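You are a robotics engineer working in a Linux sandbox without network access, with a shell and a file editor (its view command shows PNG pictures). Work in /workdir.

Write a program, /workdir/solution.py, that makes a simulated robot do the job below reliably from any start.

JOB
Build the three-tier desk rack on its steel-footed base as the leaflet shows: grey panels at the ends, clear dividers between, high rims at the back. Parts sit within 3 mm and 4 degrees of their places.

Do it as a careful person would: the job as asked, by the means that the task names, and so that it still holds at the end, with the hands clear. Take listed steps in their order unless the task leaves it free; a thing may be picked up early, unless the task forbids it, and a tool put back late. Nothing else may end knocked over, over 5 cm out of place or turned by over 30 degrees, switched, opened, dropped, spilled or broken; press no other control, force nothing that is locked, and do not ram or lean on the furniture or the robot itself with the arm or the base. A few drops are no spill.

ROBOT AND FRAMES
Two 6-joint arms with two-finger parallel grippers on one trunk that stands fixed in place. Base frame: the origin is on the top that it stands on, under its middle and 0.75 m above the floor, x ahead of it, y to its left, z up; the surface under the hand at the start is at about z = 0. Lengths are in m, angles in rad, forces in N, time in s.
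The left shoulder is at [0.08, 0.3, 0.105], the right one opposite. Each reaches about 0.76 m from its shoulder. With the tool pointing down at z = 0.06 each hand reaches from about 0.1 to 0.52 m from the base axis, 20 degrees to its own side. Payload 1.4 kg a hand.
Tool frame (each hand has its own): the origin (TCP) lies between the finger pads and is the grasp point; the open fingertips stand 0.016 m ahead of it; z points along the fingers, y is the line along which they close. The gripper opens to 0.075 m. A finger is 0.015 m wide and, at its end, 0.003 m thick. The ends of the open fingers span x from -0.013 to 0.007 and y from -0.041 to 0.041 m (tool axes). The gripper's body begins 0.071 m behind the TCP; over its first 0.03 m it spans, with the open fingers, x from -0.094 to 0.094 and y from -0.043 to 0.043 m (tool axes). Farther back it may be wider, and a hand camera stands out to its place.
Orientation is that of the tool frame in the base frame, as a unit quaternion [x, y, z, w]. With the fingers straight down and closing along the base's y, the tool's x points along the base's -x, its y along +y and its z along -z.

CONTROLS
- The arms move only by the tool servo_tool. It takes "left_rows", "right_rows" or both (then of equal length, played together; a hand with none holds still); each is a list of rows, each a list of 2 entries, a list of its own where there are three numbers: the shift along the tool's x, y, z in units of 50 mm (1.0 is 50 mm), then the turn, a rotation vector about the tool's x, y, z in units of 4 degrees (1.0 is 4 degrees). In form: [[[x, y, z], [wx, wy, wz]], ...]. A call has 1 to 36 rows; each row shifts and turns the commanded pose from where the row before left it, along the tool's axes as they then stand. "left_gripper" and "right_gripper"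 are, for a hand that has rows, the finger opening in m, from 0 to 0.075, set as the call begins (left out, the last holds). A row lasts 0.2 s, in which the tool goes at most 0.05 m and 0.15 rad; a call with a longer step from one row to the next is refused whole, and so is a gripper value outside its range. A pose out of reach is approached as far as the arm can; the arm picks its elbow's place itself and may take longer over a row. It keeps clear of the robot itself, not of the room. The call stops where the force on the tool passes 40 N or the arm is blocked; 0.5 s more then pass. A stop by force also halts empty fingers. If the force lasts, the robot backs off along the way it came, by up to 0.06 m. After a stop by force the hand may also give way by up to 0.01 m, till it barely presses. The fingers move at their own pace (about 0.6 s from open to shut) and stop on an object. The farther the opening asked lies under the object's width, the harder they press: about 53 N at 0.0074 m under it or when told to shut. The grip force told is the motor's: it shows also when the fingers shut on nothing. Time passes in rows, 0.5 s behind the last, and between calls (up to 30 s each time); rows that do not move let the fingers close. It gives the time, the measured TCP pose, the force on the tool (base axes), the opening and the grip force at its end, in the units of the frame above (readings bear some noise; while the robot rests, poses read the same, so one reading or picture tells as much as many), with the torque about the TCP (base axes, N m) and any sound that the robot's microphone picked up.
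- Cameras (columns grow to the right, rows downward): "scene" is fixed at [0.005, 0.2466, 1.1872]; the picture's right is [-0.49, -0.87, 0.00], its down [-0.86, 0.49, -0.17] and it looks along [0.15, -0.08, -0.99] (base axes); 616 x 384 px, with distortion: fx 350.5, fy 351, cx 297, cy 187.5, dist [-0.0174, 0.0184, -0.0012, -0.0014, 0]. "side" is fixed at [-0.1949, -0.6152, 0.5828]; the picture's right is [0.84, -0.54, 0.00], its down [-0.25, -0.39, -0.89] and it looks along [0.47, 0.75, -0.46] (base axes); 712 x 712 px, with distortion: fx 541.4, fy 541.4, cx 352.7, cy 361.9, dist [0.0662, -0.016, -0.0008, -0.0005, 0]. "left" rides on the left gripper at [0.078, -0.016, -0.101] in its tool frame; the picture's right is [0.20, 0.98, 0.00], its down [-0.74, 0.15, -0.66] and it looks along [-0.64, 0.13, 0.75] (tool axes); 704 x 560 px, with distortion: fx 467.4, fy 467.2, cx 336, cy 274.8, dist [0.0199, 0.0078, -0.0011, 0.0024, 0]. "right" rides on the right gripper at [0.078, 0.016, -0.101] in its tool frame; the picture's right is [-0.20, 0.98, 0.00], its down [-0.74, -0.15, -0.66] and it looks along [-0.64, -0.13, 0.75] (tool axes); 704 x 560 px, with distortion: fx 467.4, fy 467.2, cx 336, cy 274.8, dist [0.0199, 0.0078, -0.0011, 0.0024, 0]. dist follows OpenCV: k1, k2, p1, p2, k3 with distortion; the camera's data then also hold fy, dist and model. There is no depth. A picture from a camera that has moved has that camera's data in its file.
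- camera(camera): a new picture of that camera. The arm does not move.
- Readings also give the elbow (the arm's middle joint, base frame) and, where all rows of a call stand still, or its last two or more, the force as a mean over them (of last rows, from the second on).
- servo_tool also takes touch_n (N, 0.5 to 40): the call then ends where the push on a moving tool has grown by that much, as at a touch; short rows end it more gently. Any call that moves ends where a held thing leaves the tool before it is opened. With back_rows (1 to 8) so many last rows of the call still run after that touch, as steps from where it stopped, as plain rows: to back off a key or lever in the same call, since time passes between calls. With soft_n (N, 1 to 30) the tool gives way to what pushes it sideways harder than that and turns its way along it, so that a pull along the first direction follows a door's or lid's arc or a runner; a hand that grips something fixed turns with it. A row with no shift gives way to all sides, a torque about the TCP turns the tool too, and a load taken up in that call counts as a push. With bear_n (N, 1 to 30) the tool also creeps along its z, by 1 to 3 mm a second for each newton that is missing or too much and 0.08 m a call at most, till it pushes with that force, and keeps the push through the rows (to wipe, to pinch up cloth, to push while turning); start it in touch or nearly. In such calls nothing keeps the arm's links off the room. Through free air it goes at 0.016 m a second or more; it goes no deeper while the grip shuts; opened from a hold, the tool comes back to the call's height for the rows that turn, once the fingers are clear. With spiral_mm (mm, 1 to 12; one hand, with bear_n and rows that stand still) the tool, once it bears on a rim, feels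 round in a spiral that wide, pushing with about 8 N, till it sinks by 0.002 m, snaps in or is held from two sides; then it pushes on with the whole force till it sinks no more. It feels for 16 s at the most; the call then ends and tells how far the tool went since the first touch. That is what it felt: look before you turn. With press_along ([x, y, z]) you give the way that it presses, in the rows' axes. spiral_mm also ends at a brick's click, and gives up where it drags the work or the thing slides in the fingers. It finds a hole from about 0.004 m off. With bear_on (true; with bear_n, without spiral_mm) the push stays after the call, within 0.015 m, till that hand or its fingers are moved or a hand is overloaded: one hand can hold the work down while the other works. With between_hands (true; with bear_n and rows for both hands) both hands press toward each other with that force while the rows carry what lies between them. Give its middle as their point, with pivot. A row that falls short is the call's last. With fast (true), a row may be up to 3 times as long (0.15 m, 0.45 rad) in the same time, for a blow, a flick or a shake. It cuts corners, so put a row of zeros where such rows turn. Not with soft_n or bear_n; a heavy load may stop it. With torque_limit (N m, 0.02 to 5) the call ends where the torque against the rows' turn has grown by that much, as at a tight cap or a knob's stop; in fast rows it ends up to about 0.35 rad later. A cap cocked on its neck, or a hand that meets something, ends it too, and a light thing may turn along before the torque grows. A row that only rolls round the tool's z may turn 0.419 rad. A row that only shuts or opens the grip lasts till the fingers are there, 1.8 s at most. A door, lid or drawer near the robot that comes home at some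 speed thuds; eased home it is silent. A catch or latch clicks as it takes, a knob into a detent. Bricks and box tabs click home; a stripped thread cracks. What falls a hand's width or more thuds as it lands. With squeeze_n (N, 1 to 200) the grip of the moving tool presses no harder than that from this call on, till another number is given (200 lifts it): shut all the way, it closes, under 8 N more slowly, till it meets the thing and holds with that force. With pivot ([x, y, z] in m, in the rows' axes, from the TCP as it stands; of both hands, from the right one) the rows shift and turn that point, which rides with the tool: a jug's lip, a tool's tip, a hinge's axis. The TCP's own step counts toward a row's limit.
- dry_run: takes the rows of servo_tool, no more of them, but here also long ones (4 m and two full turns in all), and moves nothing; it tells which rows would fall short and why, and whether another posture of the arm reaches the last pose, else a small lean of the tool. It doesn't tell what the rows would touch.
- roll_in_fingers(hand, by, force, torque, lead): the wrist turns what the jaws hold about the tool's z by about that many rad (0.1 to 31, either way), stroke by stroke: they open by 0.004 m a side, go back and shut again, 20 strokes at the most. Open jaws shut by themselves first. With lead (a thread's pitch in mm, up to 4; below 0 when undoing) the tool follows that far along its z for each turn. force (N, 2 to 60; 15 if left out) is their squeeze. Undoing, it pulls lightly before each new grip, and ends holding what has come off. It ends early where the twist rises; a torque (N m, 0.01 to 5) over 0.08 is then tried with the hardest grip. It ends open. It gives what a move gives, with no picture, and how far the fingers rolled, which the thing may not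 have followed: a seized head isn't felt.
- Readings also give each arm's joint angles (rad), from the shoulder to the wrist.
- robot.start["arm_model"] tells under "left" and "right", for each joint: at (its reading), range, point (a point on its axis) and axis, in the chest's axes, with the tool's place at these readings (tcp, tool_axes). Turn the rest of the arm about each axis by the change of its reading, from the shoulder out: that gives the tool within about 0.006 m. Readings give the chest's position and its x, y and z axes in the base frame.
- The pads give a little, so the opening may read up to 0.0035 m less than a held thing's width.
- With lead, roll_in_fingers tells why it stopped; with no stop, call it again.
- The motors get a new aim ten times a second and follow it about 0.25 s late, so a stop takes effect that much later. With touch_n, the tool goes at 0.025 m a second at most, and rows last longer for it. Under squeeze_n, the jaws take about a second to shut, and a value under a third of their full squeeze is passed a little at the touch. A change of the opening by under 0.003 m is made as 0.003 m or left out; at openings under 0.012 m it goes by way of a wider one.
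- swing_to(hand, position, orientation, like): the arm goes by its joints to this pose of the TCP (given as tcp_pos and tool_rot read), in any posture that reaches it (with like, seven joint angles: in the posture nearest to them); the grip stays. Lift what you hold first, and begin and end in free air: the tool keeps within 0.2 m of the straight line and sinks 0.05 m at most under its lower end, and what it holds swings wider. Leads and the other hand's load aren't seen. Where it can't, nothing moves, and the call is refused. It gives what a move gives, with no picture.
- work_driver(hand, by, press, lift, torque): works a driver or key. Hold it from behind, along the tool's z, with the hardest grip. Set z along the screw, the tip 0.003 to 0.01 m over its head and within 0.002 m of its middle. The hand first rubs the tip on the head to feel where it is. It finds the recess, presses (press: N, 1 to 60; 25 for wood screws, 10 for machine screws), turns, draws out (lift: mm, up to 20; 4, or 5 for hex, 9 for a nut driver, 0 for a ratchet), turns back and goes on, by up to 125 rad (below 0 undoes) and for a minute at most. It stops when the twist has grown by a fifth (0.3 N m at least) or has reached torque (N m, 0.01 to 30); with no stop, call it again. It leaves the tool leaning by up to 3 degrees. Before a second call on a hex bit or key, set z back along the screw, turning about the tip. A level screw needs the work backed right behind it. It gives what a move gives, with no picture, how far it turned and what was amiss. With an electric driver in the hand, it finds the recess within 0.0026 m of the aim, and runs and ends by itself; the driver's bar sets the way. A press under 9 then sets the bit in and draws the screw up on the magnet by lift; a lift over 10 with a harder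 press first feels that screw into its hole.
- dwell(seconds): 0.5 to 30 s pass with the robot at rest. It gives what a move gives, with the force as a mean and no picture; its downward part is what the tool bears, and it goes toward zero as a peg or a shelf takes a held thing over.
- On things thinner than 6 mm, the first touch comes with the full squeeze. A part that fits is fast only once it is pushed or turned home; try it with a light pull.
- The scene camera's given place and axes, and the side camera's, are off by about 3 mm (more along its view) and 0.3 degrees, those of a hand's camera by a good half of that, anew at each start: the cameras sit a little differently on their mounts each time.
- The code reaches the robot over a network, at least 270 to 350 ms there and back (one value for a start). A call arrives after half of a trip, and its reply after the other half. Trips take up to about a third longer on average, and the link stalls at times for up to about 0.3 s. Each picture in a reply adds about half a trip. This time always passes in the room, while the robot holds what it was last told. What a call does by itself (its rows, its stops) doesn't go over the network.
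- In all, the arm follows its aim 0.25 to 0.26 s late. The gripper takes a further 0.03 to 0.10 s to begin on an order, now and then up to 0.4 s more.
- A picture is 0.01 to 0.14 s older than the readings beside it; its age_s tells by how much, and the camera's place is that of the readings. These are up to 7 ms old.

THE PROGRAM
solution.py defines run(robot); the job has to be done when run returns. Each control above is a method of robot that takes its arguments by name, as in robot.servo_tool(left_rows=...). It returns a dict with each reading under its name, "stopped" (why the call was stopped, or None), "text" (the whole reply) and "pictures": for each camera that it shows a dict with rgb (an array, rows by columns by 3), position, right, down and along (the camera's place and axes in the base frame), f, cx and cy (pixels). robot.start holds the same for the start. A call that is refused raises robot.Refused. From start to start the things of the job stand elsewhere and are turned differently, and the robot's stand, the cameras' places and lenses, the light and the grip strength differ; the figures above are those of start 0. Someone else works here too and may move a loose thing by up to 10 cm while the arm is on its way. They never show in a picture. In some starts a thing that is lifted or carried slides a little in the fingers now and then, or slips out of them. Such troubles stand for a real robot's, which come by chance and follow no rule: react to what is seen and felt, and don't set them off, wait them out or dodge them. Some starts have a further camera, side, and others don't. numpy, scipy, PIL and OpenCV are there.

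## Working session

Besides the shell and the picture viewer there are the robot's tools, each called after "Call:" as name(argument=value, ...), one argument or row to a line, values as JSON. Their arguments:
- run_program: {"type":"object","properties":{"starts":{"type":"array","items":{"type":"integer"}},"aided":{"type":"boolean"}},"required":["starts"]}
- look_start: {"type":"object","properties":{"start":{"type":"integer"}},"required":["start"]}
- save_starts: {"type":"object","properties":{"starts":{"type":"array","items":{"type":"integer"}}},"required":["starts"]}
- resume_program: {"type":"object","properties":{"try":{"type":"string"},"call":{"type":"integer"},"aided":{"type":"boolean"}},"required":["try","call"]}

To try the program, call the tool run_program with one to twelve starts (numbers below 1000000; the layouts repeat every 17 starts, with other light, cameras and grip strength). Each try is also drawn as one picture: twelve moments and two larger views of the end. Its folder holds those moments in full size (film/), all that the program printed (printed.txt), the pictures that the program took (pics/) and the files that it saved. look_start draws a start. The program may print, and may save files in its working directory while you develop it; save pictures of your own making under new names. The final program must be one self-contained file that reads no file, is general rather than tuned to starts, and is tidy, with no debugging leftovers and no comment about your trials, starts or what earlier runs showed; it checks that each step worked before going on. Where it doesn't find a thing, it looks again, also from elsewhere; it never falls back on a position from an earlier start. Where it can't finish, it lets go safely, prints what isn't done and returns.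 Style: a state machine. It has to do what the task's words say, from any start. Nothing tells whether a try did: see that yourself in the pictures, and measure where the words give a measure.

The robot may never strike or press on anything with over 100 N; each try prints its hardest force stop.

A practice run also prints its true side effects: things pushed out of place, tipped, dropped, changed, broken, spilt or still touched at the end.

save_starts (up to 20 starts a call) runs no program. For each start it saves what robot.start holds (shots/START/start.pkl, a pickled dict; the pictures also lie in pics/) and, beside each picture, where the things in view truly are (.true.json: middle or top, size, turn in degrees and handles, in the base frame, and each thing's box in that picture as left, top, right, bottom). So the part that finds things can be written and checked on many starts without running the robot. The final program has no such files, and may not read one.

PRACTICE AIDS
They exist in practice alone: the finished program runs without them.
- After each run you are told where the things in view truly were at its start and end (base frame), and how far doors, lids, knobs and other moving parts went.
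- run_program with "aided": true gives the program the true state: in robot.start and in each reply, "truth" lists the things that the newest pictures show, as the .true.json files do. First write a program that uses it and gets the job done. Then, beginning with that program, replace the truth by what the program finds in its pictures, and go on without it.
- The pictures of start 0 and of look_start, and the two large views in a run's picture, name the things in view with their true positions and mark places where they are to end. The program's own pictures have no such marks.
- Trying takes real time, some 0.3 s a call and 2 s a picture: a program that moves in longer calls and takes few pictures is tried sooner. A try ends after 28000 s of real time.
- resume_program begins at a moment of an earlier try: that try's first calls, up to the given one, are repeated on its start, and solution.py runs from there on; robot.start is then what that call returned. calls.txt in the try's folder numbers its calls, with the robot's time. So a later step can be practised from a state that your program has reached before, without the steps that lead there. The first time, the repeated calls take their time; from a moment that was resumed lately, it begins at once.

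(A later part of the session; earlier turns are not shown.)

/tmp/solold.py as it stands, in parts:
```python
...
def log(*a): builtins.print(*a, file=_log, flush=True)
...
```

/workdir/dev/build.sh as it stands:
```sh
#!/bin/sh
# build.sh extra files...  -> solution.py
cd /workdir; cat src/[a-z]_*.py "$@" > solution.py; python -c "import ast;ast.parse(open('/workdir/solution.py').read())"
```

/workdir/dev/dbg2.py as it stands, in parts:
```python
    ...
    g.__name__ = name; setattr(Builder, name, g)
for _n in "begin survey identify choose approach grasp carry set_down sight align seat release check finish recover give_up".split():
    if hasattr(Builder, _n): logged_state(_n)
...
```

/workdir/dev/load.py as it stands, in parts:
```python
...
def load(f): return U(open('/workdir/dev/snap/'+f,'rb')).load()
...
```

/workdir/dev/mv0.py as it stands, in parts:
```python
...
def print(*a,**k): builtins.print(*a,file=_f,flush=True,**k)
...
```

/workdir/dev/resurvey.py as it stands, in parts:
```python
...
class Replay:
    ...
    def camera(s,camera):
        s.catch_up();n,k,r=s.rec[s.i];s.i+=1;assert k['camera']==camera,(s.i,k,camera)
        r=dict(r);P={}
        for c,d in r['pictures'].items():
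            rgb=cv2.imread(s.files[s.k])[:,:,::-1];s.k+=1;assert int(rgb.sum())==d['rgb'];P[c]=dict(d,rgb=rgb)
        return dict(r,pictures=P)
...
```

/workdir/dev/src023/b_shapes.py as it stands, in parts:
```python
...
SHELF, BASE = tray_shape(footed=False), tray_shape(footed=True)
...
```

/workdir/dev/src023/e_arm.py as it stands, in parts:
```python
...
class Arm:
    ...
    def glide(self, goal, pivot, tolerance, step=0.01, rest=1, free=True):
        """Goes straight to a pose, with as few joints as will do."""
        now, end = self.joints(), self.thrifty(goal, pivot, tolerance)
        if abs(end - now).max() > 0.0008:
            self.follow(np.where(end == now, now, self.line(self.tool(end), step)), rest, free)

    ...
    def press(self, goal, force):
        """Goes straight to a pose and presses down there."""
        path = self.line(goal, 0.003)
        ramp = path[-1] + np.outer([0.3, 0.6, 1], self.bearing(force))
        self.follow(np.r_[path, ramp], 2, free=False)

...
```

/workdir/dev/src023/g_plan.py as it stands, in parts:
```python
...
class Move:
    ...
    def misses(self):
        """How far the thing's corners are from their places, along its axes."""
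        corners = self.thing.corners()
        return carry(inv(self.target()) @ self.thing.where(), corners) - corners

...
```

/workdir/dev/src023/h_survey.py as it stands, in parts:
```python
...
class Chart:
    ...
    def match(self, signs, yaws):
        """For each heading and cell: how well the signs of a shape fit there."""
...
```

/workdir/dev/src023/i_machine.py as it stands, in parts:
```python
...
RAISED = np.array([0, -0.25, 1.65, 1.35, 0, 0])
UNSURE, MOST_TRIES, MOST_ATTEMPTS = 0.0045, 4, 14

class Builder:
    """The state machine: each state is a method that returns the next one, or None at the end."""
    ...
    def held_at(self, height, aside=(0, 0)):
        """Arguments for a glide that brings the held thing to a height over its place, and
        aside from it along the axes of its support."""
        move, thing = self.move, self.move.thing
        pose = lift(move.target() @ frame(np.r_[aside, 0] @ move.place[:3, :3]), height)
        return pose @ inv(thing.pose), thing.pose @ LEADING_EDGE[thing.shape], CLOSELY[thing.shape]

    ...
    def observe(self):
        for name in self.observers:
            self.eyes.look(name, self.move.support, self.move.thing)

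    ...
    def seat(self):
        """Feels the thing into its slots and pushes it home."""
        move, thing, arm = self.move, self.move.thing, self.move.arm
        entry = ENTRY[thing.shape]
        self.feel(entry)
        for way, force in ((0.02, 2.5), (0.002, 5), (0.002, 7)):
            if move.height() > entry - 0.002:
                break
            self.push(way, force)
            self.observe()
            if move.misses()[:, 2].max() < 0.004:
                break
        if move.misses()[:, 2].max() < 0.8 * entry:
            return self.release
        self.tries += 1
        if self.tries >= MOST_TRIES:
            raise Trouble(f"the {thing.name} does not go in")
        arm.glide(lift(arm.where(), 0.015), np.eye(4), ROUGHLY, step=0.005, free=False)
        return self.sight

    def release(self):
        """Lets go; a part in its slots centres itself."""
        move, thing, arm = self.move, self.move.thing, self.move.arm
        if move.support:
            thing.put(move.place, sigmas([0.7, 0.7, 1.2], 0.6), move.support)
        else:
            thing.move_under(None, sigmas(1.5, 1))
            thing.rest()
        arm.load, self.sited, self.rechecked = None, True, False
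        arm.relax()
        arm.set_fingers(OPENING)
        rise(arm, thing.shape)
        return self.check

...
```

```bash
cd /workdir; cat > dev/endoff.py <<'EOF'
import pickle,glob,sys,re,numpy as np
def rep(tag,tr):
    b=[t for t in tr if 'base' in t['name']]
    if not b: print(tag,'no base');return
    b=b[0];a=np.radians(b['yaw']);R=np.array([[np.cos(a),np.sin(a)],[-np.sin(a),np.cos(a)]])
    out=[]
    for t in tr:
        if t is b or 'leaflet' in t['name']: continue
        d=R@(np.array(t['centre'][:2])-b['centre'][:2])*1000;z=t['centre'][2]*1000
        if 'shelf' in t['name']: e=d; zz=min((135,237),key=lambda v:abs(v-z)); n='S%d'%(zz>200)
        else:
            s=min((-124.4,-36.2,124.4),key=lambda v:abs(v-d[0])); e=d-[s,0]; zz=min((69,171),key=lambda v:abs(v-z)); n='p%d'%(zz>100)
        out.append((n,e[0],e[1],z-zz))
    out.sort()
    print(tag,' '.join('%s(%.1f,%.1f,%.0f)'%o for o in out if o[0][0]=='S'),'| max panel %.1f'%max([np.linalg.norm(o[1:]) for o in out if o[0][0]=='p']+[0]), 'n',len(out))
if sys.argv[1].endswith('.txt'):
    for line in open(sys.argv[1]):
        tag,_,rest=line.partition(':')
        tr=[dict(name=m[1],centre=np.array(eval(m[2])),yaw=float(m[3])) for m in re.finditer(r'([a-z ]+) middle (\[.*?\]), turned (\S+) deg',rest)]
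        rep(tag,tr)
else:
    for f in sorted(glob.glob('runs/%s_start*/rec.pkl'%sys.argv[1])):
        st,rec=pickle.load(open(f,'rb'))
        trs=[r[2]['truth'] for r in rec[-14:] if r[2].get('truth')]
        if not trs: continue
        seen={}
        for tr in trs:
            for t in tr:
                seen[(t['name'],)+tuple(np.round(np.array(t['centre'])/0.03).astype(int))]=t
        rep(f.split('/')[1],trs[-1])
EOF
cat > dev/end024.txt <<'EOF'
313: rack base middle [0.381, 0.434, 0.029], turned 162.0 degrees; grey end panel middle [0.263, 0.472, 0.171], turned -18.0 degrees; clear rack divider middle [0.415, 0.422, 0.069], turned -18.0 degrees; grey end panel middle [0.263, 0.472, 0.069], turned -18.0 degrees; black rack shelf middle [0.38, 0.433, 0.135], turned 162.0 degrees; grey end panel middle [0.498, 0.394, 0.069], turned -18.0 degrees; clear rack divider middle [0.415, 0.422, 0.171], turned -18.0 degrees; grey end panel middle [0.498, 0.395, 0.171], turned -18.0 degrees; black rack shelf middle [0.38, 0.434, 0.237], turned 162.0 degrees
314: rack base middle [0.306, 0.108, 0.029], turned 2.0 degrees; grey end panel middle [0.43, 0.112, 0.069], turned -178.0 degrees; clear rack divider middle [0.27, 0.108, 0.171], turned -178.0 degrees; grey end panel middle [0.182, 0.106, 0.171], turned 2.0 degrees; black rack shelf middle [0.306, 0.109, 0.135], turned 2.0 degrees; grey end panel middle [0.43, 0.113, 0.171], turned 2.0 degrees; grey end panel middle [0.182, 0.105, 0.069], turned 2.0 degrees; black rack shelf middle [0.306, 0.109, 0.237], turned 1.0 degrees
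315: rack base middle [0.227, -0.054, 0.029], turned -44.0 degrees; grey end panel middle [0.316, -0.141, 0.171], turned -44.0 degrees; clear rack divider middle [0.201, -0.029, 0.069], turned -44.0 degrees; grey end panel middle [0.139, 0.032, 0.171], turned -44.0 degrees; black rack shelf middle [0.228, -0.054, 0.237], turned -44.0 degrees; grey end panel middle [0.315, -0.141, 0.069], turned -44.0 degrees; clear rack divider middle [0.201, -0.029, 0.171], turned -44.0 degrees; grey end panel middle [0.138, 0.032, 0.069], turned -44.0 degrees; black rack shelf middle [0.227, -0.055, 0.135], turned -44.0 degrees
316: rack base middle [0.22, -0.115, 0.029], turned -40.0 degrees; grey end panel middle [0.315, -0.194, 0.069], turned -40.0 degrees; clear rack divider middle [0.194, -0.091, 0.171], turned -40.0 degrees; grey end panel middle [0.127, -0.035, 0.171], turned -40.0 degrees; black rack shelf middle [0.223, -0.115, 0.237], turned -40.0 degrees; grey end panel middle [0.317, -0.194, 0.171], turned -40.0 degrees; clear rack divider middle [0.193, -0.091, 0.069], turned -40.0 degrees; grey end panel middle [0.125, -0.035, 0.069], turned -40.0 degrees; black rack shelf middle [0.22, -0.114, 0.135], turned -40.0 degrees
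317: rack base middle [0.3, 0.192, 0.029], turned 144.0 degrees; grey end panel middle [0.2, 0.264, 0.171], turned -36.0 degrees; grey end panel middle [0.399, 0.117, 0.171], turned -36.0 degrees; black rack shelf middle [0.299, 0.191, 0.237], turned 144.0 degrees; grey end panel middle [0.2, 0.265, 0.069], turned -36.0 degrees; grey end panel middle [0.4, 0.118, 0.069], turned -36.0 degrees; black rack shelf middle [0.3, 0.191, 0.135], turned 144.0 degrees
318: rack base middle [0.249, 0.04, 0.029], turned 133.0 degrees; grey end panel middle [0.165, 0.131, 0.171], turned -47.0 degrees; clear rack divider middle [0.274, 0.014, 0.171], turned -47.0 degrees; grey end panel middle [0.334, -0.051, 0.069], turned -47.0 degrees; black rack shelf middle [0.25, 0.041, 0.237], turned 133.0 degrees; grey end panel middle [0.165, 0.131, 0.069], turned -47.0 degrees; clear rack divider middle [0.274, 0.014, 0.069], turned -47.0 degrees; grey end panel middle [0.334, -0.05, 0.171], turned -47.0 degrees; black rack shelf middle [0.25, 0.041, 0.135], turned 133.0 degrees
319: rack base middle [0.237, 0.034, 0.029], turned -20.0 degrees; grey end panel middle [0.354, -0.008, 0.171], turned -20.0 degrees; clear rack divider middle [0.203, 0.048, 0.171], turned -20.0 degrees; grey end panel middle [0.121, 0.078, 0.171], turned -20.0 degrees; black rack shelf middle [0.237, 0.035, 0.237], turned -20.0 degrees; grey end panel middle [0.353, -0.008, 0.069], turned -20.0 degrees; clear rack divider middle [0.203, 0.047, 0.069], turned -20.0 degrees; grey end panel middle [0.121, 0.077, 0.069], turned -20.0 degrees; black rack shelf middle [0.237, 0.035, 0.135], turned -20.0 degrees
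320: rack base middle [0.401, -0.129, 0.029], turned 163.0 degrees; grey end panel middle [0.282, -0.093, 0.069], turned -17.0 degrees; clear rack divider middle [0.435, -0.139, 0.069], turned -17.0 degrees; grey end panel middle [0.282, -0.093, 0.171], turned -17.0 degrees; black rack shelf middle [0.401, -0.129, 0.135], turned 163.0 degrees; grey end panel middle [0.519, -0.165, 0.069], turned -17.0 degrees; clear rack divider middle [0.435, -0.139, 0.171], turned -17.0 degrees; grey end panel middle [0.519, -0.165, 0.171], turned -17.0 degrees; black rack shelf middle [0.4, -0.129, 0.237], turned 163.0 degrees
321: rack base middle [0.242, 0.095, 0.029], turned -8.0 degrees; grey end panel middle [0.365, 0.077, 0.171], turned -8.0 degrees; clear rack divider middle [0.207, 0.101, 0.171], turned -8.0 degrees; grey end panel middle [0.12, 0.113, 0.171], turned -8.0 degrees; black rack shelf middle [0.243, 0.095, 0.135], turned -8.0 degrees; grey end panel middle [0.12, 0.113, 0.069], turned -8.0 degrees; black rack shelf middle [0.243, 0.095, 0.237], turned -8.0 degrees
322: rack base middle [0.361, 0.458, 0.029], turned 164.0 degrees; grey end panel middle [0.242, 0.492, 0.069], turned -16.0 degrees; clear rack divider middle [0.396, 0.447, 0.171], turned -16.0 degrees; grey end panel middle [0.242, 0.492, 0.171], turned -16.0 degrees; black rack shelf middle [0.361, 0.457, 0.135], turned 164.0 degrees; grey end panel middle [0.48, 0.423, 0.069], turned -16.0 degrees; clear rack divider middle [0.396, 0.448, 0.069], turned -16.0 degrees; grey end panel middle [0.48, 0.423, 0.171], turned -16.0 degrees; black rack shelf middle [0.361, 0.457, 0.237], turned 164.0 degrees
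323: rack base middle [0.295, 0.186, 0.029], turned 174.0 degrees; grey end panel middle [0.418, 0.173, 0.069], turned 174.0 degrees; clear rack divider middle [0.331, 0.182, 0.171], turned -6.0 degrees; grey end panel middle [0.418, 0.172, 0.171], turned -6.0 degrees; black rack shelf middle [0.295, 0.186, 0.135], turned 174.0 degrees; grey end panel middle [0.172, 0.199, 0.171], turned -6.0 degrees; clear rack divider middle [0.331, 0.182, 0.069], turned -6.0 degrees; black rack shelf middle [0.295, 0.186, 0.237], turned 174.0 degrees
EOF
python3 dev/endoff.py dev/end024.txt; for r in 022 019 018 017 016 015; do python3 dev/endoff.py $r; done
```

```text
313 S0(0.6,1.3,0) S1(1.0,0.3,0) | max panel 2.0 n 8
314 S0(0.0,1.0,0) S1(0.0,1.0,0) | max panel 2.4 n 7
315 S0(0.7,-0.7,0) S1(0.7,0.7,0) | max panel 1.6 n 8
316 S0(-0.6,0.8,0) S1(2.3,1.9,0) | max panel 2.3 n 8
317 S0(-0.6,0.8,0) S1(0.2,1.4,0) | max panel 2.5 n 6
318 S0(0.0,-1.4,0) S1(0.0,-1.4,0) | max panel 1.0 n 8
319 S0(-0.3,0.9,0) S1(-0.3,0.9,0) | max panel 1.7 n 8
320 S0(0.0,0.0,0) S1(1.0,0.3,0) | max panel 1.0 n 8
321 S0(1.0,0.1,0) S1(1.0,0.1,0) | max panel 1.4 n 6
322 S0(-0.3,1.0,0) S1(-0.3,1.0,0) | max panel 1.0 n 8
323 S0(0.0,0.0,0) S1(0.0,0.0,0) | max panel 1.2 n 7
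022_start200 S0(0.0,0.0,0) S1(0.0,0.0,0) | max panel 1.5 n 8
022_start211 S0(0.0,0.0,0) S1(0.0,0.0,0) | max panel 1.7 n 8
022_start212 S0(-0.2,-1.0,0) S1(-0.2,-1.0,0) | max panel 1.0 n 8
022_start213 S0(0.0,0.0,0) S1(0.0,0.0,0) | max panel 1.3 n 8
022_start214 S0(0.8,0.6,0) S1(0.8,0.6,0) | max panel 1.2 n 8
022_start215 S0(0.0,0.0,0) S1(0.0,0.0,0) | max panel 1.2 n 8
022_start216 S0(0.0,0.0,0) S1(-0.8,-0.6,0) | max panel 1.4 n 8
022_start221 S0(0.0,0.0,0) S1(0.0,0.0,0) | max panel 1.2 n 8
022_start244 S0(-0.2,1.0,0) S1(0.0,0.0,0) | max panel 1.5 n 8
018_start136 S0(0.0,0.0,0) S1(-0.2,1.0,0) | max panel 1.7 n 8
018_start141 S0(-0.5,0.8,0) S1(0.3,1.4,0) | max panel 2.0 n 8
018_start150 S0(0.0,0.0,0) S1(0.3,-0.9,0) | max panel 1.5 n 8
018_start151 S0(0.0,0.0,0) S1(-0.2,1.0,0) | max panel 1.0 n 8
018_start152 S0(89.3,294.4,-110) S0(286.4,119.5,-110) | max panel 321.5 n 8
018_start154 S0(17.0,-428.0,-110) S0(339.4,-344.0,-110) | max panel 196.4 n 8
018_start155 S0(0.6,0.8,0) S1(0.6,0.8,0) | max panel 1.0 n 8
018_start156 S0(-0.2,-1.4,0) S1(-0.2,-1.4,0) | max panel 1.1 n 7
018_start157 S0(0.0,0.0,0) S1(-0.4,0.9,0) | max panel 1.9 n 8
017_start103 S0(0.0,0.0,0) S1(0.0,0.0,0) | max panel 1.4 n 8
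017_start116 S0(-0.3,1.0,0) S1(-0.3,1.0,0) | max panel 1.2 n 8
017_start136 S0(-0.2,1.0,0) S1(-0.2,1.0,0) | max panel 1.9 n 8
017_start138 S0(0.0,0.0,0) S1(0.5,-0.9,0) | max panel 1.0 n 8
017_start139 S0(-0.8,-0.6,0) S1(-0.8,-0.6,0) | max panel 1.3 n 8
017_start141 S0(-8.9,-376.1,-110) S0(245.9,-222.1,-110) | max panel 382.0 n 8
017_start143 S0(0.3,-1.0,0) S1(0.3,-1.0,0) | max panel 2.5 n 8
017_start147 S0(0.0,0.0,0) S1(-0.2,-1.4,0) | max panel 2.5 n 8
017_start148 S0(0.0,0.0,0) S1(0.0,0.0,0) | max panel 0.9 n 8
017_start149 S0(0.9,0.4,0) S1(0.9,0.4,0) | max panel 1.4 n 8
016_start103 S0(-0.3,1.0,0) S1(-0.3,1.0,0) | max panel 2.5 n 8
016_start106 S0(-0.4,0.9,0) S1(-0.4,0.9,0) | max panel 1.6 n 8
016_start110 S0(0.0,1.0,0) S1(0.0,1.0,0) | max panel 2.0 n 8
016_start111 S0(0.5,1.3,0) S1(0.9,0.4,0) | max panel 1.9 n 8
016_start112 S0(0.0,0.0,0) S1(0.0,0.0,0) | max panel 1.2 n 8
016_start116 S0(0.0,0.0,0) S0(206.1,109.6,-110) | max panel 465.2 n 8
016_start117 S0(0.0,0.0,0) S1(1.0,0.1,0) | max panel 1.4 n 8
016_start125 S0(-0.2,1.0,0) S1(0.0,0.0,0) | max panel 1.0 n 8
016_start134 S0(-0.1,1.0,0) S1(-0.1,1.0,0) | max panel 2.0 n 8
015_start100 S0(-669.0,88.1,-110) S0(0.9,0.4,0) | max panel 178.4 n 8
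015_start54 S0(-0.6,0.8,0) S1(0.0,0.0,0) | max panel 1.6 n 8
015_start55 S0(0.4,-0.9,0) S1(0.0,0.0,0) | max panel 1.8 n 8
015_start61 S0(-0.7,0.7,0) S1(-0.7,0.7,0) | max panel 1.5 n 8
015_start65 S0(-1.0,-0.3,0) S1(-1.0,-0.3,0) | max panel 1.4 n 8
015_start85 S0(0.0,0.0,0) S1(0.1,-1.0,0) | max panel 0.7 n 8
015_start96 S0(0.0,0.0,0) S1(0.0,0.0,0) | max panel 1.8 n 8
015_start97 S0(0.0,0.0,0) S1(0.0,0.0,0) | max panel 0.8 n 8
015_start98 S0(0.0,0.0,0) S1(0.6,-0.8,0) | max panel 1.7 n 8
```

```bash
cd /workdir; tail -42 runs/024_start316/calls.txt | tr '\n' ';'; echo; ls runs/024_start316/pics | grep png | tail -20 | tr '\n' ' '; echo; grep -h -A3 "== check" runs/022_start2*/log.txt | grep -B1 -- "-> off" | grep -A1 "shelf " | grep -- "-> off" | cut -c1-170 | head -40
```

```text
306 844.8 s servo_tool;307 848.4 s servo_tool;308 848.7 s camera;309 857.5 s servo_tool;310 857.8 s camera;311 860.7 s servo_tool;312 861.0 s camera;313 863.6 s servo_tool;314 864.0 s camera;315 866.7 s servo_tool;316 870.4 s servo_tool;317 870.7 s camera;318 878.0 s servo_tool;319 885.4 s servo_tool;320 885.7 s camera;321 894.9 s servo_tool;322 897.0 s servo_tool;323 897.3 s camera;324 901.4 s servo_tool;325 902.8 s servo_tool;326 904.5 s servo_tool;327 905.9 s servo_tool;328 907.3 s servo_tool;329 908.7 s servo_tool;330 909.2 s camera;331 910.3 s camera;332 914.6 s servo_tool;333 916.0 s servo_tool;334 916.3 s camera;335 917.1 s camera;336 922.0 s servo_tool;337 927.5 s servo_tool;338 929.9 s servo_tool;339 930.2 s camera;340 931.3 s camera;341 935.1 s servo_tool;342 936.6 s servo_tool;343 939.5 s servo_tool;344 939.8 s camera;345 947.7 s servo_tool;346 955.8 s servo_tool;347 957.8 s servo_tool;
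331_right.png 333_left.png 335_left.png 338_left.png 341_left.png 343_left.png 349_left.png 351_left.png 353_left.png 355_left.png 359_left.png 362_left.png 365_right.png 372_left.png 373_right.png 377_left.png 378_right.png 382_left.png 383_right.png 387_left.png 
   -> off [  0.5   2.7  -0.0 | -0.03  0.01  0.08] doubt  in hand  true ([0.121, 0.557, 0.025], 159.0, 0, 'est', [0.12, 0.56, 0.025])
   -> off [ -0.5  -0.2   0.1 |  0.01  0.00  0.15] doubt  in hand  true ([0.156, 0.577, 0.025], -6.0, 0, 'est', [0.149, 0.579, 0.025])
   -> off [ -2.5  -1.4   0.1 |  0.05  0.02  0.49] doubt  in hand  true ([0.125, 0.496, 0.025], -19.0, 0, 'est', [0.135, 0.495, 0.025])
   -> off [  0.2  -3.8  -0.0 |  0.03  0.03 -0.86] doubt  in hand  true ([0.381, 0.543, 0.025], -40.0, 0, 'est', [0.39, 0.542, 0.025])
```

View /workdir/runs/024_start316/film.png

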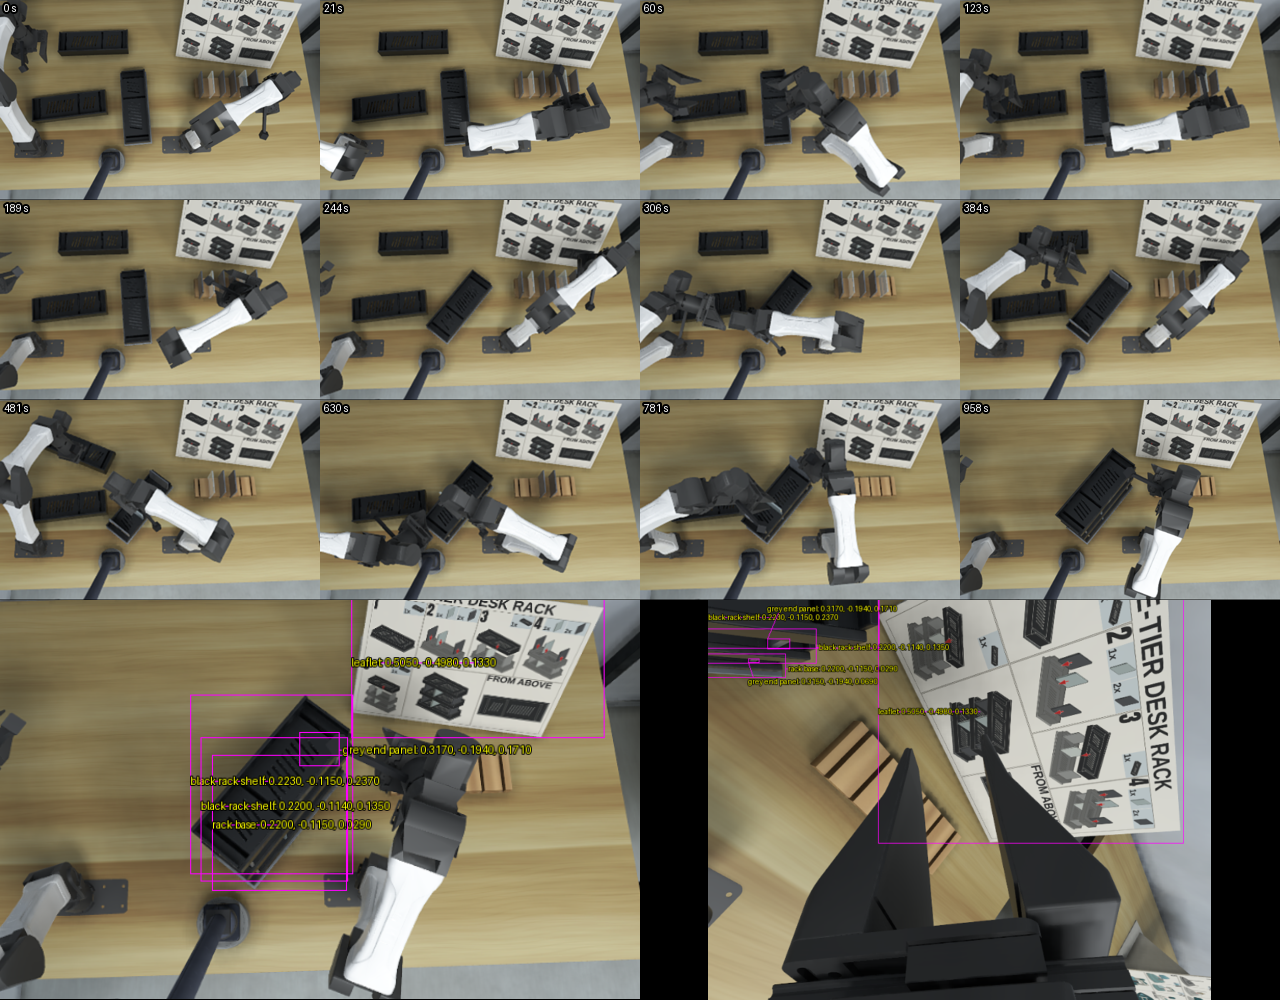

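```bash
cd /workdir; cat > solution.py <<'EOF'
import numpy as np
def run(robot):
    seen = {}
    for c in ("scene", "left", "right"):
        r = robot.camera(camera=c)
        for t in r.get("truth", []):
            seen[(t["name"], tuple(t["centre"]))] = t
    for k in sorted(seen, key=lambda k: k[1][2]):
        t = seen[k]
        print(t["name"], t["centre"], t["yaw"], t.get("tilt"))
    print(r["left_tcp_pos"], r["left_contact_force"], r["left_width"])
EOF
```

```text
(no output)
```

Call:
resume_program(
  try="024_start316",
  call=335,
  aided=true,
)

```text
start 316: the program crashed; ended at 919 s after 3 calls; force stops 0; side effects: rack shelf is still touched; picture: runs/025_start316/film.png
truly, at the start (base frame, m): rack base middle [0.219, -0.094, 0.029], turned -177.0 degrees; grey end panel middle [0.293, -0.365, 0.055], turned -90.0 degrees; clear rack divider middle [0.293, -0.409, 0.055], turned -90.0 degrees; grey end panel middle [0.293, -0.453, 0.055], turned -90.0 degrees; black rack shelf middle [0.229, 0.175, 0.025], turned 96.0 degrees; grey end panel middle [0.293, -0.497, 0.055], turned -90.0 degrees; clear rack divider middle [0.293, -0.541, 0.055], turned -90.0 degrees; grey end panel middle [0.293, -0.585, 0.055], turned -90.0 degrees; black rack shelf middle [0.515, 0.083, 0.025], turned 90.0 degrees; leaflet middle [0.505, -0.498, 0.133], turned -100.0 degrees
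truly, at the end (base frame, m): rack base middle [0.22, -0.115, 0.029], turned -40.0 degrees; grey end panel middle [0.315, -0.194, 0.069], turned -40.0 degrees; clear rack divider middle [0.193, -0.091, 0.171], turned -40.0 degrees; grey end panel middle [0.125, -0.035, 0.171], turned -40.0 degrees; black rack shelf middle [0.221, -0.116, 0.25], turned -40.0 degrees; grey end panel middle [0.315, -0.194, 0.171], turned -40.0 degrees; clear rack divider middle [0.193, -0.091, 0.069], turned -40.0 degrees; grey end panel middle [0.125, -0.035, 0.069], turned -40.0 degrees; black rack shelf middle [0.221, -0.114, 0.135], turned -40.0 degrees
rack base [0.22, -0.115, 0.029] -40.0 0
grey end panel [0.315, -0.194, 0.069] -40.0 0
clear rack divider [0.193, -0.091, 0.069] -40.0 0
grey end panel [0.125, -0.035, 0.069] -40.0 0
black rack shelf [0.221, -0.114, 0.135] -40.0 0
clear rack divider [0.193, -0.091, 0.171] -40.0 0
grey end panel [0.125, -0.035, 0.171] -40.0 0
grey end panel [0.315, -0.194, 0.171] -40.0 0
black rack shelf [0.221, -0.116, 0.25] -40.0 0
Traceback (most recent call last):
  File "solution.py", line 11, in run
    print(r["left_tcp_pos"], r["left_contact_force"], r["left_width"])
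          ~^^^^^^^^^^^^^^^^
KeyError: 'left_tcp_pos'
```

Call:
resume_program(
  try="024_start316",
  call=338,
  aided=true,
)

```text
start 316: the program crashed; ended at 931 s after 3 calls; force stops 0; side effects: rack shelf is still touched; picture: runs/026_start316/film.png
truly, at the start (base frame, m): rack base middle [0.219, -0.094, 0.029], turned -177.0 degrees; grey end panel middle [0.293, -0.365, 0.055], turned -90.0 degrees; clear rack divider middle [0.293, -0.409, 0.055], turned -90.0 degrees; grey end panel middle [0.293, -0.453, 0.055], turned -90.0 degrees; black rack shelf middle [0.229, 0.175, 0.025], turned 96.0 degrees; grey end panel middle [0.293, -0.497, 0.055], turned -90.0 degrees; clear rack divider middle [0.293, -0.541, 0.055], turned -90.0 degrees; grey end panel middle [0.293, -0.585, 0.055], turned -90.0 degrees; black rack shelf middle [0.515, 0.083, 0.025], turned 90.0 degrees; leaflet middle [0.505, -0.498, 0.133], turned -100.0 degrees
truly, at the end (base frame, m): rack base middle [0.22, -0.115, 0.029], turned -40.0 degrees; grey end panel middle [0.315, -0.194, 0.069], turned -40.0 degrees; clear rack divider middle [0.194, -0.092, 0.171], turned -40.0 degrees; grey end panel middle [0.127, -0.035, 0.171], turned -40.0 degrees; black rack shelf middle [0.223, -0.116, 0.237], turned -40.0 degrees; grey end panel middle [0.317, -0.194, 0.171], turned -40.0 degrees; clear rack divider middle [0.193, -0.091, 0.069], turned -40.0 degrees; grey end panel middle [0.125, -0.035, 0.069], turned -40.0 degrees; black rack shelf middle [0.221, -0.114, 0.135], turned -40.0 degrees
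rack base [0.22, -0.115, 0.029] -40.0 0
grey end panel [0.315, -0.194, 0.069] -40.0 0
clear rack divider [0.193, -0.091, 0.069] -40.0 0
grey end panel [0.125, -0.035, 0.069] -40.0 0
black rack shelf [0.221, -0.114, 0.135] -40.0 0
clear rack divider [0.194, -0.091, 0.171] -40.0 2
grey end panel [0.127, -0.035, 0.171] -40.0 2
grey end panel [0.317, -0.194, 0.171] -40.0 2
clear rack divider [0.194, -0.092, 0.171] -40.0 2
black rack shelf [0.223, -0.116, 0.237] -40.0 0
Traceback (most recent call last):
  File "solution.py", line 11, in run
    print(r["left_tcp_pos"], r["left_contact_force"], r["left_width"])
          ~^^^^^^^^^^^^^^^^
KeyError: 'left_tcp_pos'
```

Call:
resume_program(
  try="024_start316",
  call=343,
  aided=true,
)

```text
start 316: the program crashed; ended at 941 s after 3 calls; force stops 0; side effects: none; picture: runs/027_start316/film.png
truly, at the start (base frame, m): rack base middle [0.219, -0.094, 0.029], turned -177.0 degrees; grey end panel middle [0.293, -0.365, 0.055], turned -90.0 degrees; clear rack divider middle [0.293, -0.409, 0.055], turned -90.0 degrees; grey end panel middle [0.293, -0.453, 0.055], turned -90.0 degrees; black rack shelf middle [0.229, 0.175, 0.025], turned 96.0 degrees; grey end panel middle [0.293, -0.497, 0.055], turned -90.0 degrees; clear rack divider middle [0.293, -0.541, 0.055], turned -90.0 degrees; grey end panel middle [0.293, -0.585, 0.055], turned -90.0 degrees; black rack shelf middle [0.515, 0.083, 0.025], turned 90.0 degrees; leaflet middle [0.505, -0.498, 0.133], turned -100.0 degrees
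truly, at the end (base frame, m): rack base middle [0.22, -0.115, 0.029], turned -40.0 degrees; grey end panel middle [0.315, -0.194, 0.069], turned -40.0 degrees; clear rack divider middle [0.194, -0.091, 0.171], turned -40.0 degrees; grey end panel middle [0.127, -0.035, 0.171], turned -40.0 degrees; black rack shelf middle [0.223, -0.115, 0.237], turned -40.0 degrees; grey end panel middle [0.317, -0.194, 0.171], turned -40.0 degrees; clear rack divider middle [0.193, -0.091, 0.069], turned -40.0 degrees; grey end panel middle [0.125, -0.035, 0.069], turned -40.0 degrees; black rack shelf middle [0.22, -0.114, 0.135], turned -40.0 degrees
rack base [0.22, -0.115, 0.029] -40.0 0
grey end panel [0.315, -0.194, 0.069] -40.0 0
clear rack divider [0.193, -0.091, 0.069] -40.0 0
grey end panel [0.125, -0.035, 0.069] -40.0 0
black rack shelf [0.22, -0.114, 0.135] -40.0 0
clear rack divider [0.194, -0.091, 0.171] -40.0 2
grey end panel [0.127, -0.035, 0.171] -40.0 2
grey end panel [0.317, -0.194, 0.171] -40.0 2
black rack shelf [0.223, -0.115, 0.237] -40.0 0
Traceback (most recent call last):
  File "solution.py", line 11, in run
    print(r["left_tcp_pos"], r["left_contact_force"], r["left_width"])
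          ~^^^^^^^^^^^^^^^^
KeyError: 'left_tcp_pos'
```

```bash
cd /workdir; dev/build.sh; md5sum solution.py; cat > dev/rackstat.py <<'EOF'
import glob,re,sys,numpy as np
rows=[]
for f in sorted(sum([glob.glob('runs/%s_start*/log.txt'%r) for r in sys.argv[1:]],[])):
    state=None;cur=None;last={}
    def flush():
        if cur and 'check' in last and 'seat' in last: rows.append((f.split('/')[1],cur,last['seat'],last['check']))
    for l in open(f):
        if l.startswith('== '): state=l.split()[1]
        m=re.match(r'#### move (\S+( \S+)?) by .* on (\S+)',l)
        if m:
            flush(); last={}; cur=m[3] if m[1].startswith('shelf') and m[3] in('base','shelf') else None
        m=re.match(r'\s+-> off \[(.*?)\|(.*?)\].*true \(\[(.*?)\]',l)
        if m and cur and state in('seat','check'):
            last[state]=(np.array(m[1].split(),float),np.array(m[3].split(','),float))
    flush()
S=np.array([r[2] for r in rows]);C=np.array([r[3] for r in rows])
print(len(rows))
for n,A in(('seat',S),('check',C)):
    print(n,'est rms',np.sqrt((A[:,0]**2).mean(0)).round(2),'true rms',np.sqrt((A[:,1]**2).mean(0)).round(2),'err rms',np.sqrt(((A[:,0]-A[:,1])**2).mean(0)).round(2))
    print('  est x',np.sort(abs(A[:,0,0]))[-12:],'true x',np.sort(abs(A[:,1,0]))[-12:])
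for r in rows:
    if max(abs(r[2][0][0]),abs(r[2][1][0]),abs(r[3][0][0]),abs(r[3][1][0]))>1.3: print(r[0],r[1],'seat',r[2][0],r[2][1],'check',r[3][0],r[3][1])
EOF
python3 dev/rackstat.py 015 016 017 018 019 022
```

```text
de182a1d68de9fecc0c14a3cde451b6a  solution.py
84
seat est rms [1.1  0.78 0.55] true rms [1.12 0.58 0.  ] err rms [0.55 0.83 0.55]
  est x [1.5 1.5 1.9 1.9 1.9 2.2 2.4 2.5 2.6 2.6 3.1 3.1] true x [1.4 1.4 1.9 1.9 1.9 2.2 2.2 2.2 2.2 2.8 2.8 3.5]
check est rms [0.18 0.3  0.45] true rms [0.35 0.6  0.  ] err rms [0.35 0.64 0.45]
  est x [0.3 0.3 0.3 0.3 0.3 0.3 0.4 0.4 0.4 0.4 0.4 0.5] true x [0.6 0.6 0.6 0.7 0.8 0.8 0.8 0.8 0.8 0.9 1.  1. ]
015_start55 base seat [-1.9  0.5 -0.5] [-1.9 -0.7  0. ] check [ 0.2 -0.   0.1] [ 0.4 -0.9  0. ]
015_start61 shelf seat [ 3.1  1.9 -0.2] [ 2.8 -0.  -0. ] check [0.  1.  0.1] [-0.  0. -0.]
015_start97 shelf seat [-0.9 -0.3  0.1] [-1.4  0.3 -0. ] check [ 0.  -0.2  0.1] [-0.  0. -0.]
015_start98 base seat [ 1.9 -0.2 -0.2] [2.2 0.4 0. ] check [-0.  -0.2 -0. ] [0. 0. 0.]
016_start103 base seat [ 1.2  1.  -0.3] [1.9 0.6 0. ] check [ 0.  -0.1 -0.3] [-0.3  1.   0. ]
016_start112 base seat [1.5 0.4 1. ] [2.2 0.4 0. ] check [ 0.1  0.1 -0.2] [0. 0. 0.]
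016_start116 base seat [ 1.1  0.6 -0. ] [ 1.4  0.2 -0. ] check [0.1 0.3 0.3] [ 0.  0. -0.]
016_start125 shelf seat [ 2.2 -0.7  1.4] [ 1.   0.2 -0. ] check [ 0.1  0.4 -0.3] [ 0.2 -1.  -0. ]
017_start103 shelf seat [2.5 1.  0.3] [ 1.3 -0.6 -0. ] check [0.1 0.4 0. ] [ 0.  0. -0.]
017_start138 shelf seat [1.4 0.1 0.1] [ 1.3 -0.4 -0. ] check [-0.1 -0.3  0.7] [ 0.5 -0.9 -0. ]
017_start147 base seat [ 2.4 -0.4 -0.1] [ 1.4 -0.2 -0. ] check [ 0.2 -0.2  0.2] [ 0.  0. -0.]
017_start148 base seat [2.6 0.2 0.2] [2.8 0.1 0. ] check [-0.   0.   0.4] [0. 0. 0.]
017_start148 shelf seat [-0.8  0.6  0.8] [-1.4 -0.1  0. ] check [ 0.1  0.1 -0.2] [0. 0. 0.]
018_start141 base seat [2.6 0.4 0.5] [2.2 0.2 0. ] check [ 0.5 -0.1  0.4] [-0.5  0.8  0. ]
018_start155 base seat [-1.  -0.4  0.5] [-1.4 -0.1  0. ] check [-0.  -0.1  0.1] [-0. -0.  0.]
022_start200 shelf seat [ 1.5 -0.   1.3] [ 2.2 -0.3 -0. ] check [ 0.   0.4 -0.1] [ 0. -0. -0.]
022_start213 base seat [-3.1 -0.1  0.1] [-3.5 -0.8  0. ] check [0.  0.1 0.1] [-0.7 -0.7  0. ]
022_start213 shelf seat [-0.6  1.2  0.3] [-1.4 -0.  -0. ] check [-0.1  0.6 -0.5] [-0.  0. -0.]
022_start214 base seat [0.5 0.4 0.3] [ 1.4 -0.2  0. ] check [ 0.1 -0.1  0.1] [0. 0. 0.]
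022_start214 shelf seat [ 1.3 -0.8  0.9] [ 1.4 -0.2 -0. ] check [0.4 0.4 0.7] [-0.  0. -0.]
022_start215 base seat [ 1.5  1.5 -0.4] [ 1.9 -1.1  0. ] check [-0.2 -0.2  0.4] [-0.8 -0.6  0. ]
022_start244 shelf seat [ 1.9 -0.5  0.6] [ 1.2 -0.8 -0. ] check [-0.1 -0.1 -0.1] [ 0.2 -1.  -0. ]
```

```bash
cd /workdir; cat src/d_world.py; cat dev/fk.sh; sed -n 60,100p dev/dbg2.py
```

```text
# ---------------------------------------------------------------- what is believed

class Trouble(Exception):
    """A step did not go as planned."""


class Thing:
    """Something with a pose relative to a parent: another thing, an arm or (None) the room."""

    def __init__(self, world, name, shape, pose, sigma, parent=None):
        self.world, self.name, self.shape = world, name, shape
        self.slot, self.grey = world.enlist(self, 6), None
        self.put(pose, sigma, parent)

    def put(self, pose, sigma, parent=None):
        self.pose, self.parent = pose, parent
        self.world.reset(self.slot, sigma)

    def loosen(self, sigma, pivot=np.eye(4)):
        """Allows for an unseen motion, along and about the axes of a pivot in the thing's frame."""
        self.world.covariance[self.slot, self.slot] += spread_of(sigma, pivot)

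    def corners(self):
        low, high = self.shape.boxes[:, 0].min(0), self.shape.boxes[:, 1].max(0)
        return np.array(list(itertools.product(*zip(low, high))))

    def nudge(self, change):
        self.pose = self.pose @ untwist(change)

    def where(self):
        return self.parent.where() @ self.pose if self.parent else self.pose

    def sensitivity(self):
        """The twist of this thing in the base frame for a change of the filter's state."""
        rates = self.parent.sensitivity() if self.parent else np.zeros((6, self.world.size))
        rates[:, self.slot] = adjoint(self.where())
        return rates

    def move_under(self, parent, sigma):
        """Gives the thing another parent and leaves it where it is."""
        self.put(inv(parent.where()) @ self.where() if parent else self.where(), sigma, parent)

    def rest(self):
        """Takes it as known that the thing stands level on what is under it."""
        level = self.world.level(self.pose[None, :3, 3])[0] if self.shape is SHELF else 0
        height = self.pose[2, 3] + self.corners()[0, 2] - level
        miss = np.r_[-height, np.cross(Z, self.pose[2, :3])[:2]]
        scale = np.array([1, 0.2, 0.2])
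        rates = np.eye(self.world.size)[self.slot][2:5]
        self.world.narrow(rates * scale[:, None], 0.0004, miss * scale)

    def root(self):
        return self.parent.root() if isinstance(self.parent, Thing) else self

    def family(self):
        return [self] + [member for thing in self.world.parts if thing.parent is self
                         for member in thing.family()]


class World:
    """The Kalman filter over all things, cameras and arms."""

    def __init__(self, robot):
        self.robot, self.rng = robot, np.random.default_rng(0)
        self.covariance, self.size, self.members = np.zeros((0, 0)), 0, []
        self.parts, self.lost, self.table_top = [], [], np.zeros((0, 2))
        self.arms = {side: Arm(self, side) for side in SIDES}
        self.cameras = {}
        for name, data in robot.start["pictures"].items():
            arm = self.arms.get(name)
            pose, sigma = ((arm.mount, sigmas([1.5, 1.5, 2], 0.2)) if arm else
                           (camera_pose(data), sigmas([3, 3, 8], 0.35)))
            self.cameras[name] = Thing(self, name, None, pose, sigma, arm)

    @property
    def things(self):
        """The parts whose places are known."""
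        missing = [member for thing in self.lost for member in thing.family()]
        return [thing for thing in self.parts if thing not in missing]

    def level(self, points, inset=0.0, gone=()):
        """Height of the table under some points or, over the holder once it is empty, of that."""
        heights = np.zeros(len(points))
        for holder in self.things:
            if holder.shape is HOLDER and set(holder.family()[1:]) <= set(gone):
                local, top = carry(inv(holder.where()), points), holder.corners()[-1]
                heights[(abs(local) < top - inset)[:, :2].all(1)] = top[2]
        return heights

    def enlist(self, member, count):
        self.covariance = np.pad(self.covariance, (0, count))
        self.members.append(member)
        self.size += count
        return slice(self.size - count, self.size)

    def reset(self, slot, sigma):
        self.covariance[slot, :] = self.covariance[:, slot] = 0
        self.covariance[slot, slot] = np.diag(sigma ** 2)

    def correct(self, change):
        self.covariance = (self.covariance + self.covariance.T) / 2
        for member in self.members:
            member.nudge(change[member.slot])

    def narrow(self, rates, sigma, miss=(0, 0, 0)):
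        """Takes it as known, give or take sigma, what three functions of the errors come to."""
        spread = self.covariance @ rates.T
        gain = spread @ inv(rates @ spread + sigma ** 2 * np.eye(3))
        self.covariance -= gain @ spread.T
        self.correct(gain @ miss)

    def add(self, *arguments):
        self.parts.append(Thing(self, *arguments))
        return self.parts[-1]

    def picture(self, name):
        picture = Picture(name, self.robot.camera(camera=name)["pictures"][name])
        if name in self.arms:
            arm = self.arms[name]
            arm.moved_to(solve_joints(arm.nominal, picture.given_pose @ inv(arm.mount)))
        self.cover(picture, self.cameras[name].where())
        return picture

    def cover(self, picture, eye, alone=False):
        hulls, spheres, picture.eye = [], [POLE_BALLS], eye
        for side, arm in self.arms.items():
            spheres.append(arm.balls(arm.joints()))
            if side == picture.name:
                back, mirror = inv(self.cameras[side].pose), [1, 1 if side == "left" else -1, 1]
                hulls = [carry(back, hull * mirror) for hull in finger_hulls(arm.width)]
                spheres[-1] = spheres[-1][:BALLS_TO_ELBOW - 2]
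        picture.cover(hulls, place_balls(inv(eye), np.vstack(spheres)[:0 if alone else None]))

    def staging(self, eye, things):
        """For an Outline of some things: their shapes, the first one's pose, all other shapes."""
        at = things[0].where()
        parts = [(thing.shape, inv(at) @ thing.where()) for thing in things]
        screens = [(other.shape, inv(eye) @ other.where())
                   for other in self.things if other not in things]
        return parts, inv(eye) @ at, screens

    def fit(self, picture, things, slack=None):
        """Fits things, as one rigid body with the first, to a picture."""
        camera, lead = self.cameras[picture.name], things[0]
        parts, guess, screens = self.staging(camera.where(), things)
        rates = adjoint(inv(lead.where())) @ (lead.sensitivity() - camera.sensitivity())
        ray = inv(guess)[:3, 3]
        pixel = norm(ray) / picture.focus[0]
        noise = np.diag(sigmas(0.2 + 0.5 * norm(ray), 0.1 + 100 * pixel) ** 2) * len(things)
        noise[:3, :3] += np.outer(ray, ray) * (0.003 ** 2 + (3 * pixel) ** 2)
        if slack is not None:
            noise += spread_of(*slack)
        covariance = rates @ self.covariance @ rates.T + noise
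        fit = Fit(picture, parts, guess, covariance, screens, self.rng)
        fit.rates = rates
        return fit

    def accept(self, fit):
        gain = self.covariance @ fit.rates.T @ fit.prior
        self.covariance -= gain @ (inv(fit.prior) - inv(fit.prior + fit.information)) @ gain.T
        self.correct(gain @ twist(inv(fit.guess) @ fit.pose))

    def see(self, picture, things, slack=None):
        """Fits things and learns from it; with slack, (sigma, pivot), they may have shifted."""
        fit = self.fit(picture, things)
        if slack is not None and fit.score < 0.75:
            wide = self.fit(picture, things, slack)
            if wide.found() and wide.score > fit.score and wide.support > 1.1 * fit.support + 10:
                things[0].loosen(*slack)
                fit = wide
        if fit.found():
            self.accept(fit)
        return fit

    def bear_on(self, picture):
        """Finds a camera's bearings from all things on the table at once."""
        things = [thing for thing in self.things if not isinstance(thing.parent, Arm)]
        if things:
            fit = self.fit(picture, things, (sigmas(4, 0.7), np.eye(4)))
            if fit.found() and fit.score > 0.52:
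                self.accept(fit)

    def doubt(self, thing, other):
        """Standard deviations, along a thing's axes, of its corners as seen from another thing."""
        rates = adjoint(inv(thing.where())) @ (thing.sensitivity() - other.sensitivity())
        rates = np.array([adjoint(frame(-corner))[:3] for corner in thing.corners()]) @ rates
        return np.sqrt(((rates @ self.covariance) * rates).sum(2).max(0))
#!/bin/bash
cd /workdir/dev; export OMP_NUM_THREADS=1 OPENBLAS_NUM_THREADS=1
printf '%s\n' "$@" | xargs -P2 -I{} sh -c 'python fake.py {} > /tmp/fk{} 2>&1'
for n in "$@"; do f=/tmp/fk$n; echo "$n: $(grep -c '^####' $f) moves; $(grep '^==' $f | tail -1); $(grep -E '^!!|Error|built|Not done' $f | sort | uniq -c | tr -s ' ' | tr '\n' ';')"; done
    import resource
    spy = Spy(robot)
    try: Builder(spy).work()
    finally: spy.dump(); log("real", time.time() - _t0, "rss", resource.getrusage(0).ru_maxrss // 1024)
```

```bash
cd /workdir; python3 - <<'EOF'
p='src/i_machine.py';s=open(p).read()
s=s.replace('''        if move.misses()[:, 2].max() < 0.8 * entry:
            return self.release
''','''        if move.misses()[:, 2].max() < 0.8 * entry:
            return self.straighten if thing.shape is SHELF else self.release
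''')
s=s.replace('''    def release(self):
''','''    def straighten(self):
        """A tier leans when its shelf is pushed sideways, and may stay so: draws it upright."""
        move = self.move
        for _ in range(3):
            along, across, height = move.misses().mean(0)
            if abs(along) < UPRIGHT:
                break
            move.arm.glide(*self.held_at(height - 0.001, (0, across)), rest=2, free=False)
            self.observe()
        return self.release

    def release(self):
''')
s=s.replace('UNSURE, MOST_TRIES, MOST_ATTEMPTS = 0.0045, 4, 14','UNSURE, UPRIGHT, MOST_TRIES, MOST_ATTEMPTS = 0.0045, 0.0012, 4, 14')
open(p,'w').write(s)
p='dev/dbg2.py';s=open(p).read()
s=s.replace('align seat release','align seat straighten release');open(p,'w').write(s)
EOF
cat > dev/lean.py <<'EOF'
_straighten = Builder.straighten
def straighten(self):
    move = self.move; sign = np.random.default_rng().choice([-1, 1]); self.now = "provoke"; log("== provoke", sign)
    along, across, height = move.misses().mean(0)
    tool = self.held_at(height - 0.001, (sign * 0.0045, across + np.random.default_rng().choice([-0.002, 0.002])))[0]
    move.arm.press(tool, 3)
    self.observe()
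    return _straighten(self)
Builder.straighten = straighten
EOF
head -30 dev/fake.py; dev/build.sh dev/dbg.py dev/dbg2.py dev/lean.py; timeout 570 dev/fk.sh 10 3
```

```text
# kinematic stand-in for the robot: catches Python errors and planning failures without the simulator
import pickle,sys,os,json,glob
os.chdir('/workdir/dev')
exec(open(os.environ.get('SOL','/workdir/solution.py')).read())
class F:
    Refused=type('Refused',(Exception,),{})
    def __init__(s,n):
        s.start=pickle.load(open(f'/workdir/shots/{n}/start.pkl','rb'));th={}
        for f in glob.glob(f'/workdir/shots/{n}/pics/*.true.json'):
            for t in json.load(open(f))['things']: th[(t['name'],tuple(t['centre']))]=t
        s.start['truth']=list(th.values());s.r=dict(s.start,text='time_s');s.rows=0
        s.T={h:frame(s.start[h+'_tcp_pos'],Rotation.from_quat(s.start[h+'_tool_rot']).as_rotvec()) for h in SIDES}
        s.m={h:inv(s.T[h])@camera_pose(s.start['pictures'][h]) for h in SIDES};s.q={h:solve_joints(ROOTS[h],s.T[h]) for h in SIDES}
    def step(s,h):
        c=solve_joints(ROOTS[h],s.T[h]);assert np.minimum(c-LOW,HIGH-c).min()>0,c
        P=PLAY+.18*abs(weight_torques(ROOTS[h],c,LINK_MASSES))/STIFFNESS;s.q[h]=np.clip(s.q[h],c-P,c+P);q=s.q[h]*READ_SIGN[h];s.r[h+'_joint angles']=[q[0],q[1],0,q[2],q[3],q[4]+np.pi/2,q[5]]
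    def servo_tool(s,**k):
        for h in SIDES:
            for a,b in k.get(h+'_rows',[]):
                assert norm(a)<=1 and norm(b)*4*DEG<=.15
                s.T[h]=s.T[h]@frame(np.array(a)*.05,np.array(b)*4*DEG);s.step(h);s.rows+=1;s.r['time_s']+=.2
            if h+'_gripper' in k: s.r[h+'_width']=max(k[h+'_gripper'],.0057)
        s.r['time_s']+=1;return dict(s.r)
    def swing_to(s,hand,position,orientation): s.T[hand]=frame(position,Rotation.from_quat(orientation).as_rotvec());s.step(hand);return dict(s.r)
    def dry_run(s,**k): return dict(text='time_s',stopped=None)
    def camera(s,camera):
        d=dict(s.start['pictures'][camera]);d['rgb']=d['rgb']*0
        if camera in SIDES: T=tool_pose(ROOTS[camera],s.q[camera])@s.m[camera];d.update(position=T[:3,3],right=T[:3,0],down=T[:3,1],along=T[:3,2])
        return dict(pictures={camera:d},text='time_s',stopped=None)
if __name__=='__main__':
10: 11 moves; == finish  #319 t623 real 133;  1 !! TROUBLE no clear way for the right arm; 1 The rack is built.;
3: 9 moves; == finish  #280 t506 real 70;  1 The rack is built.;
```

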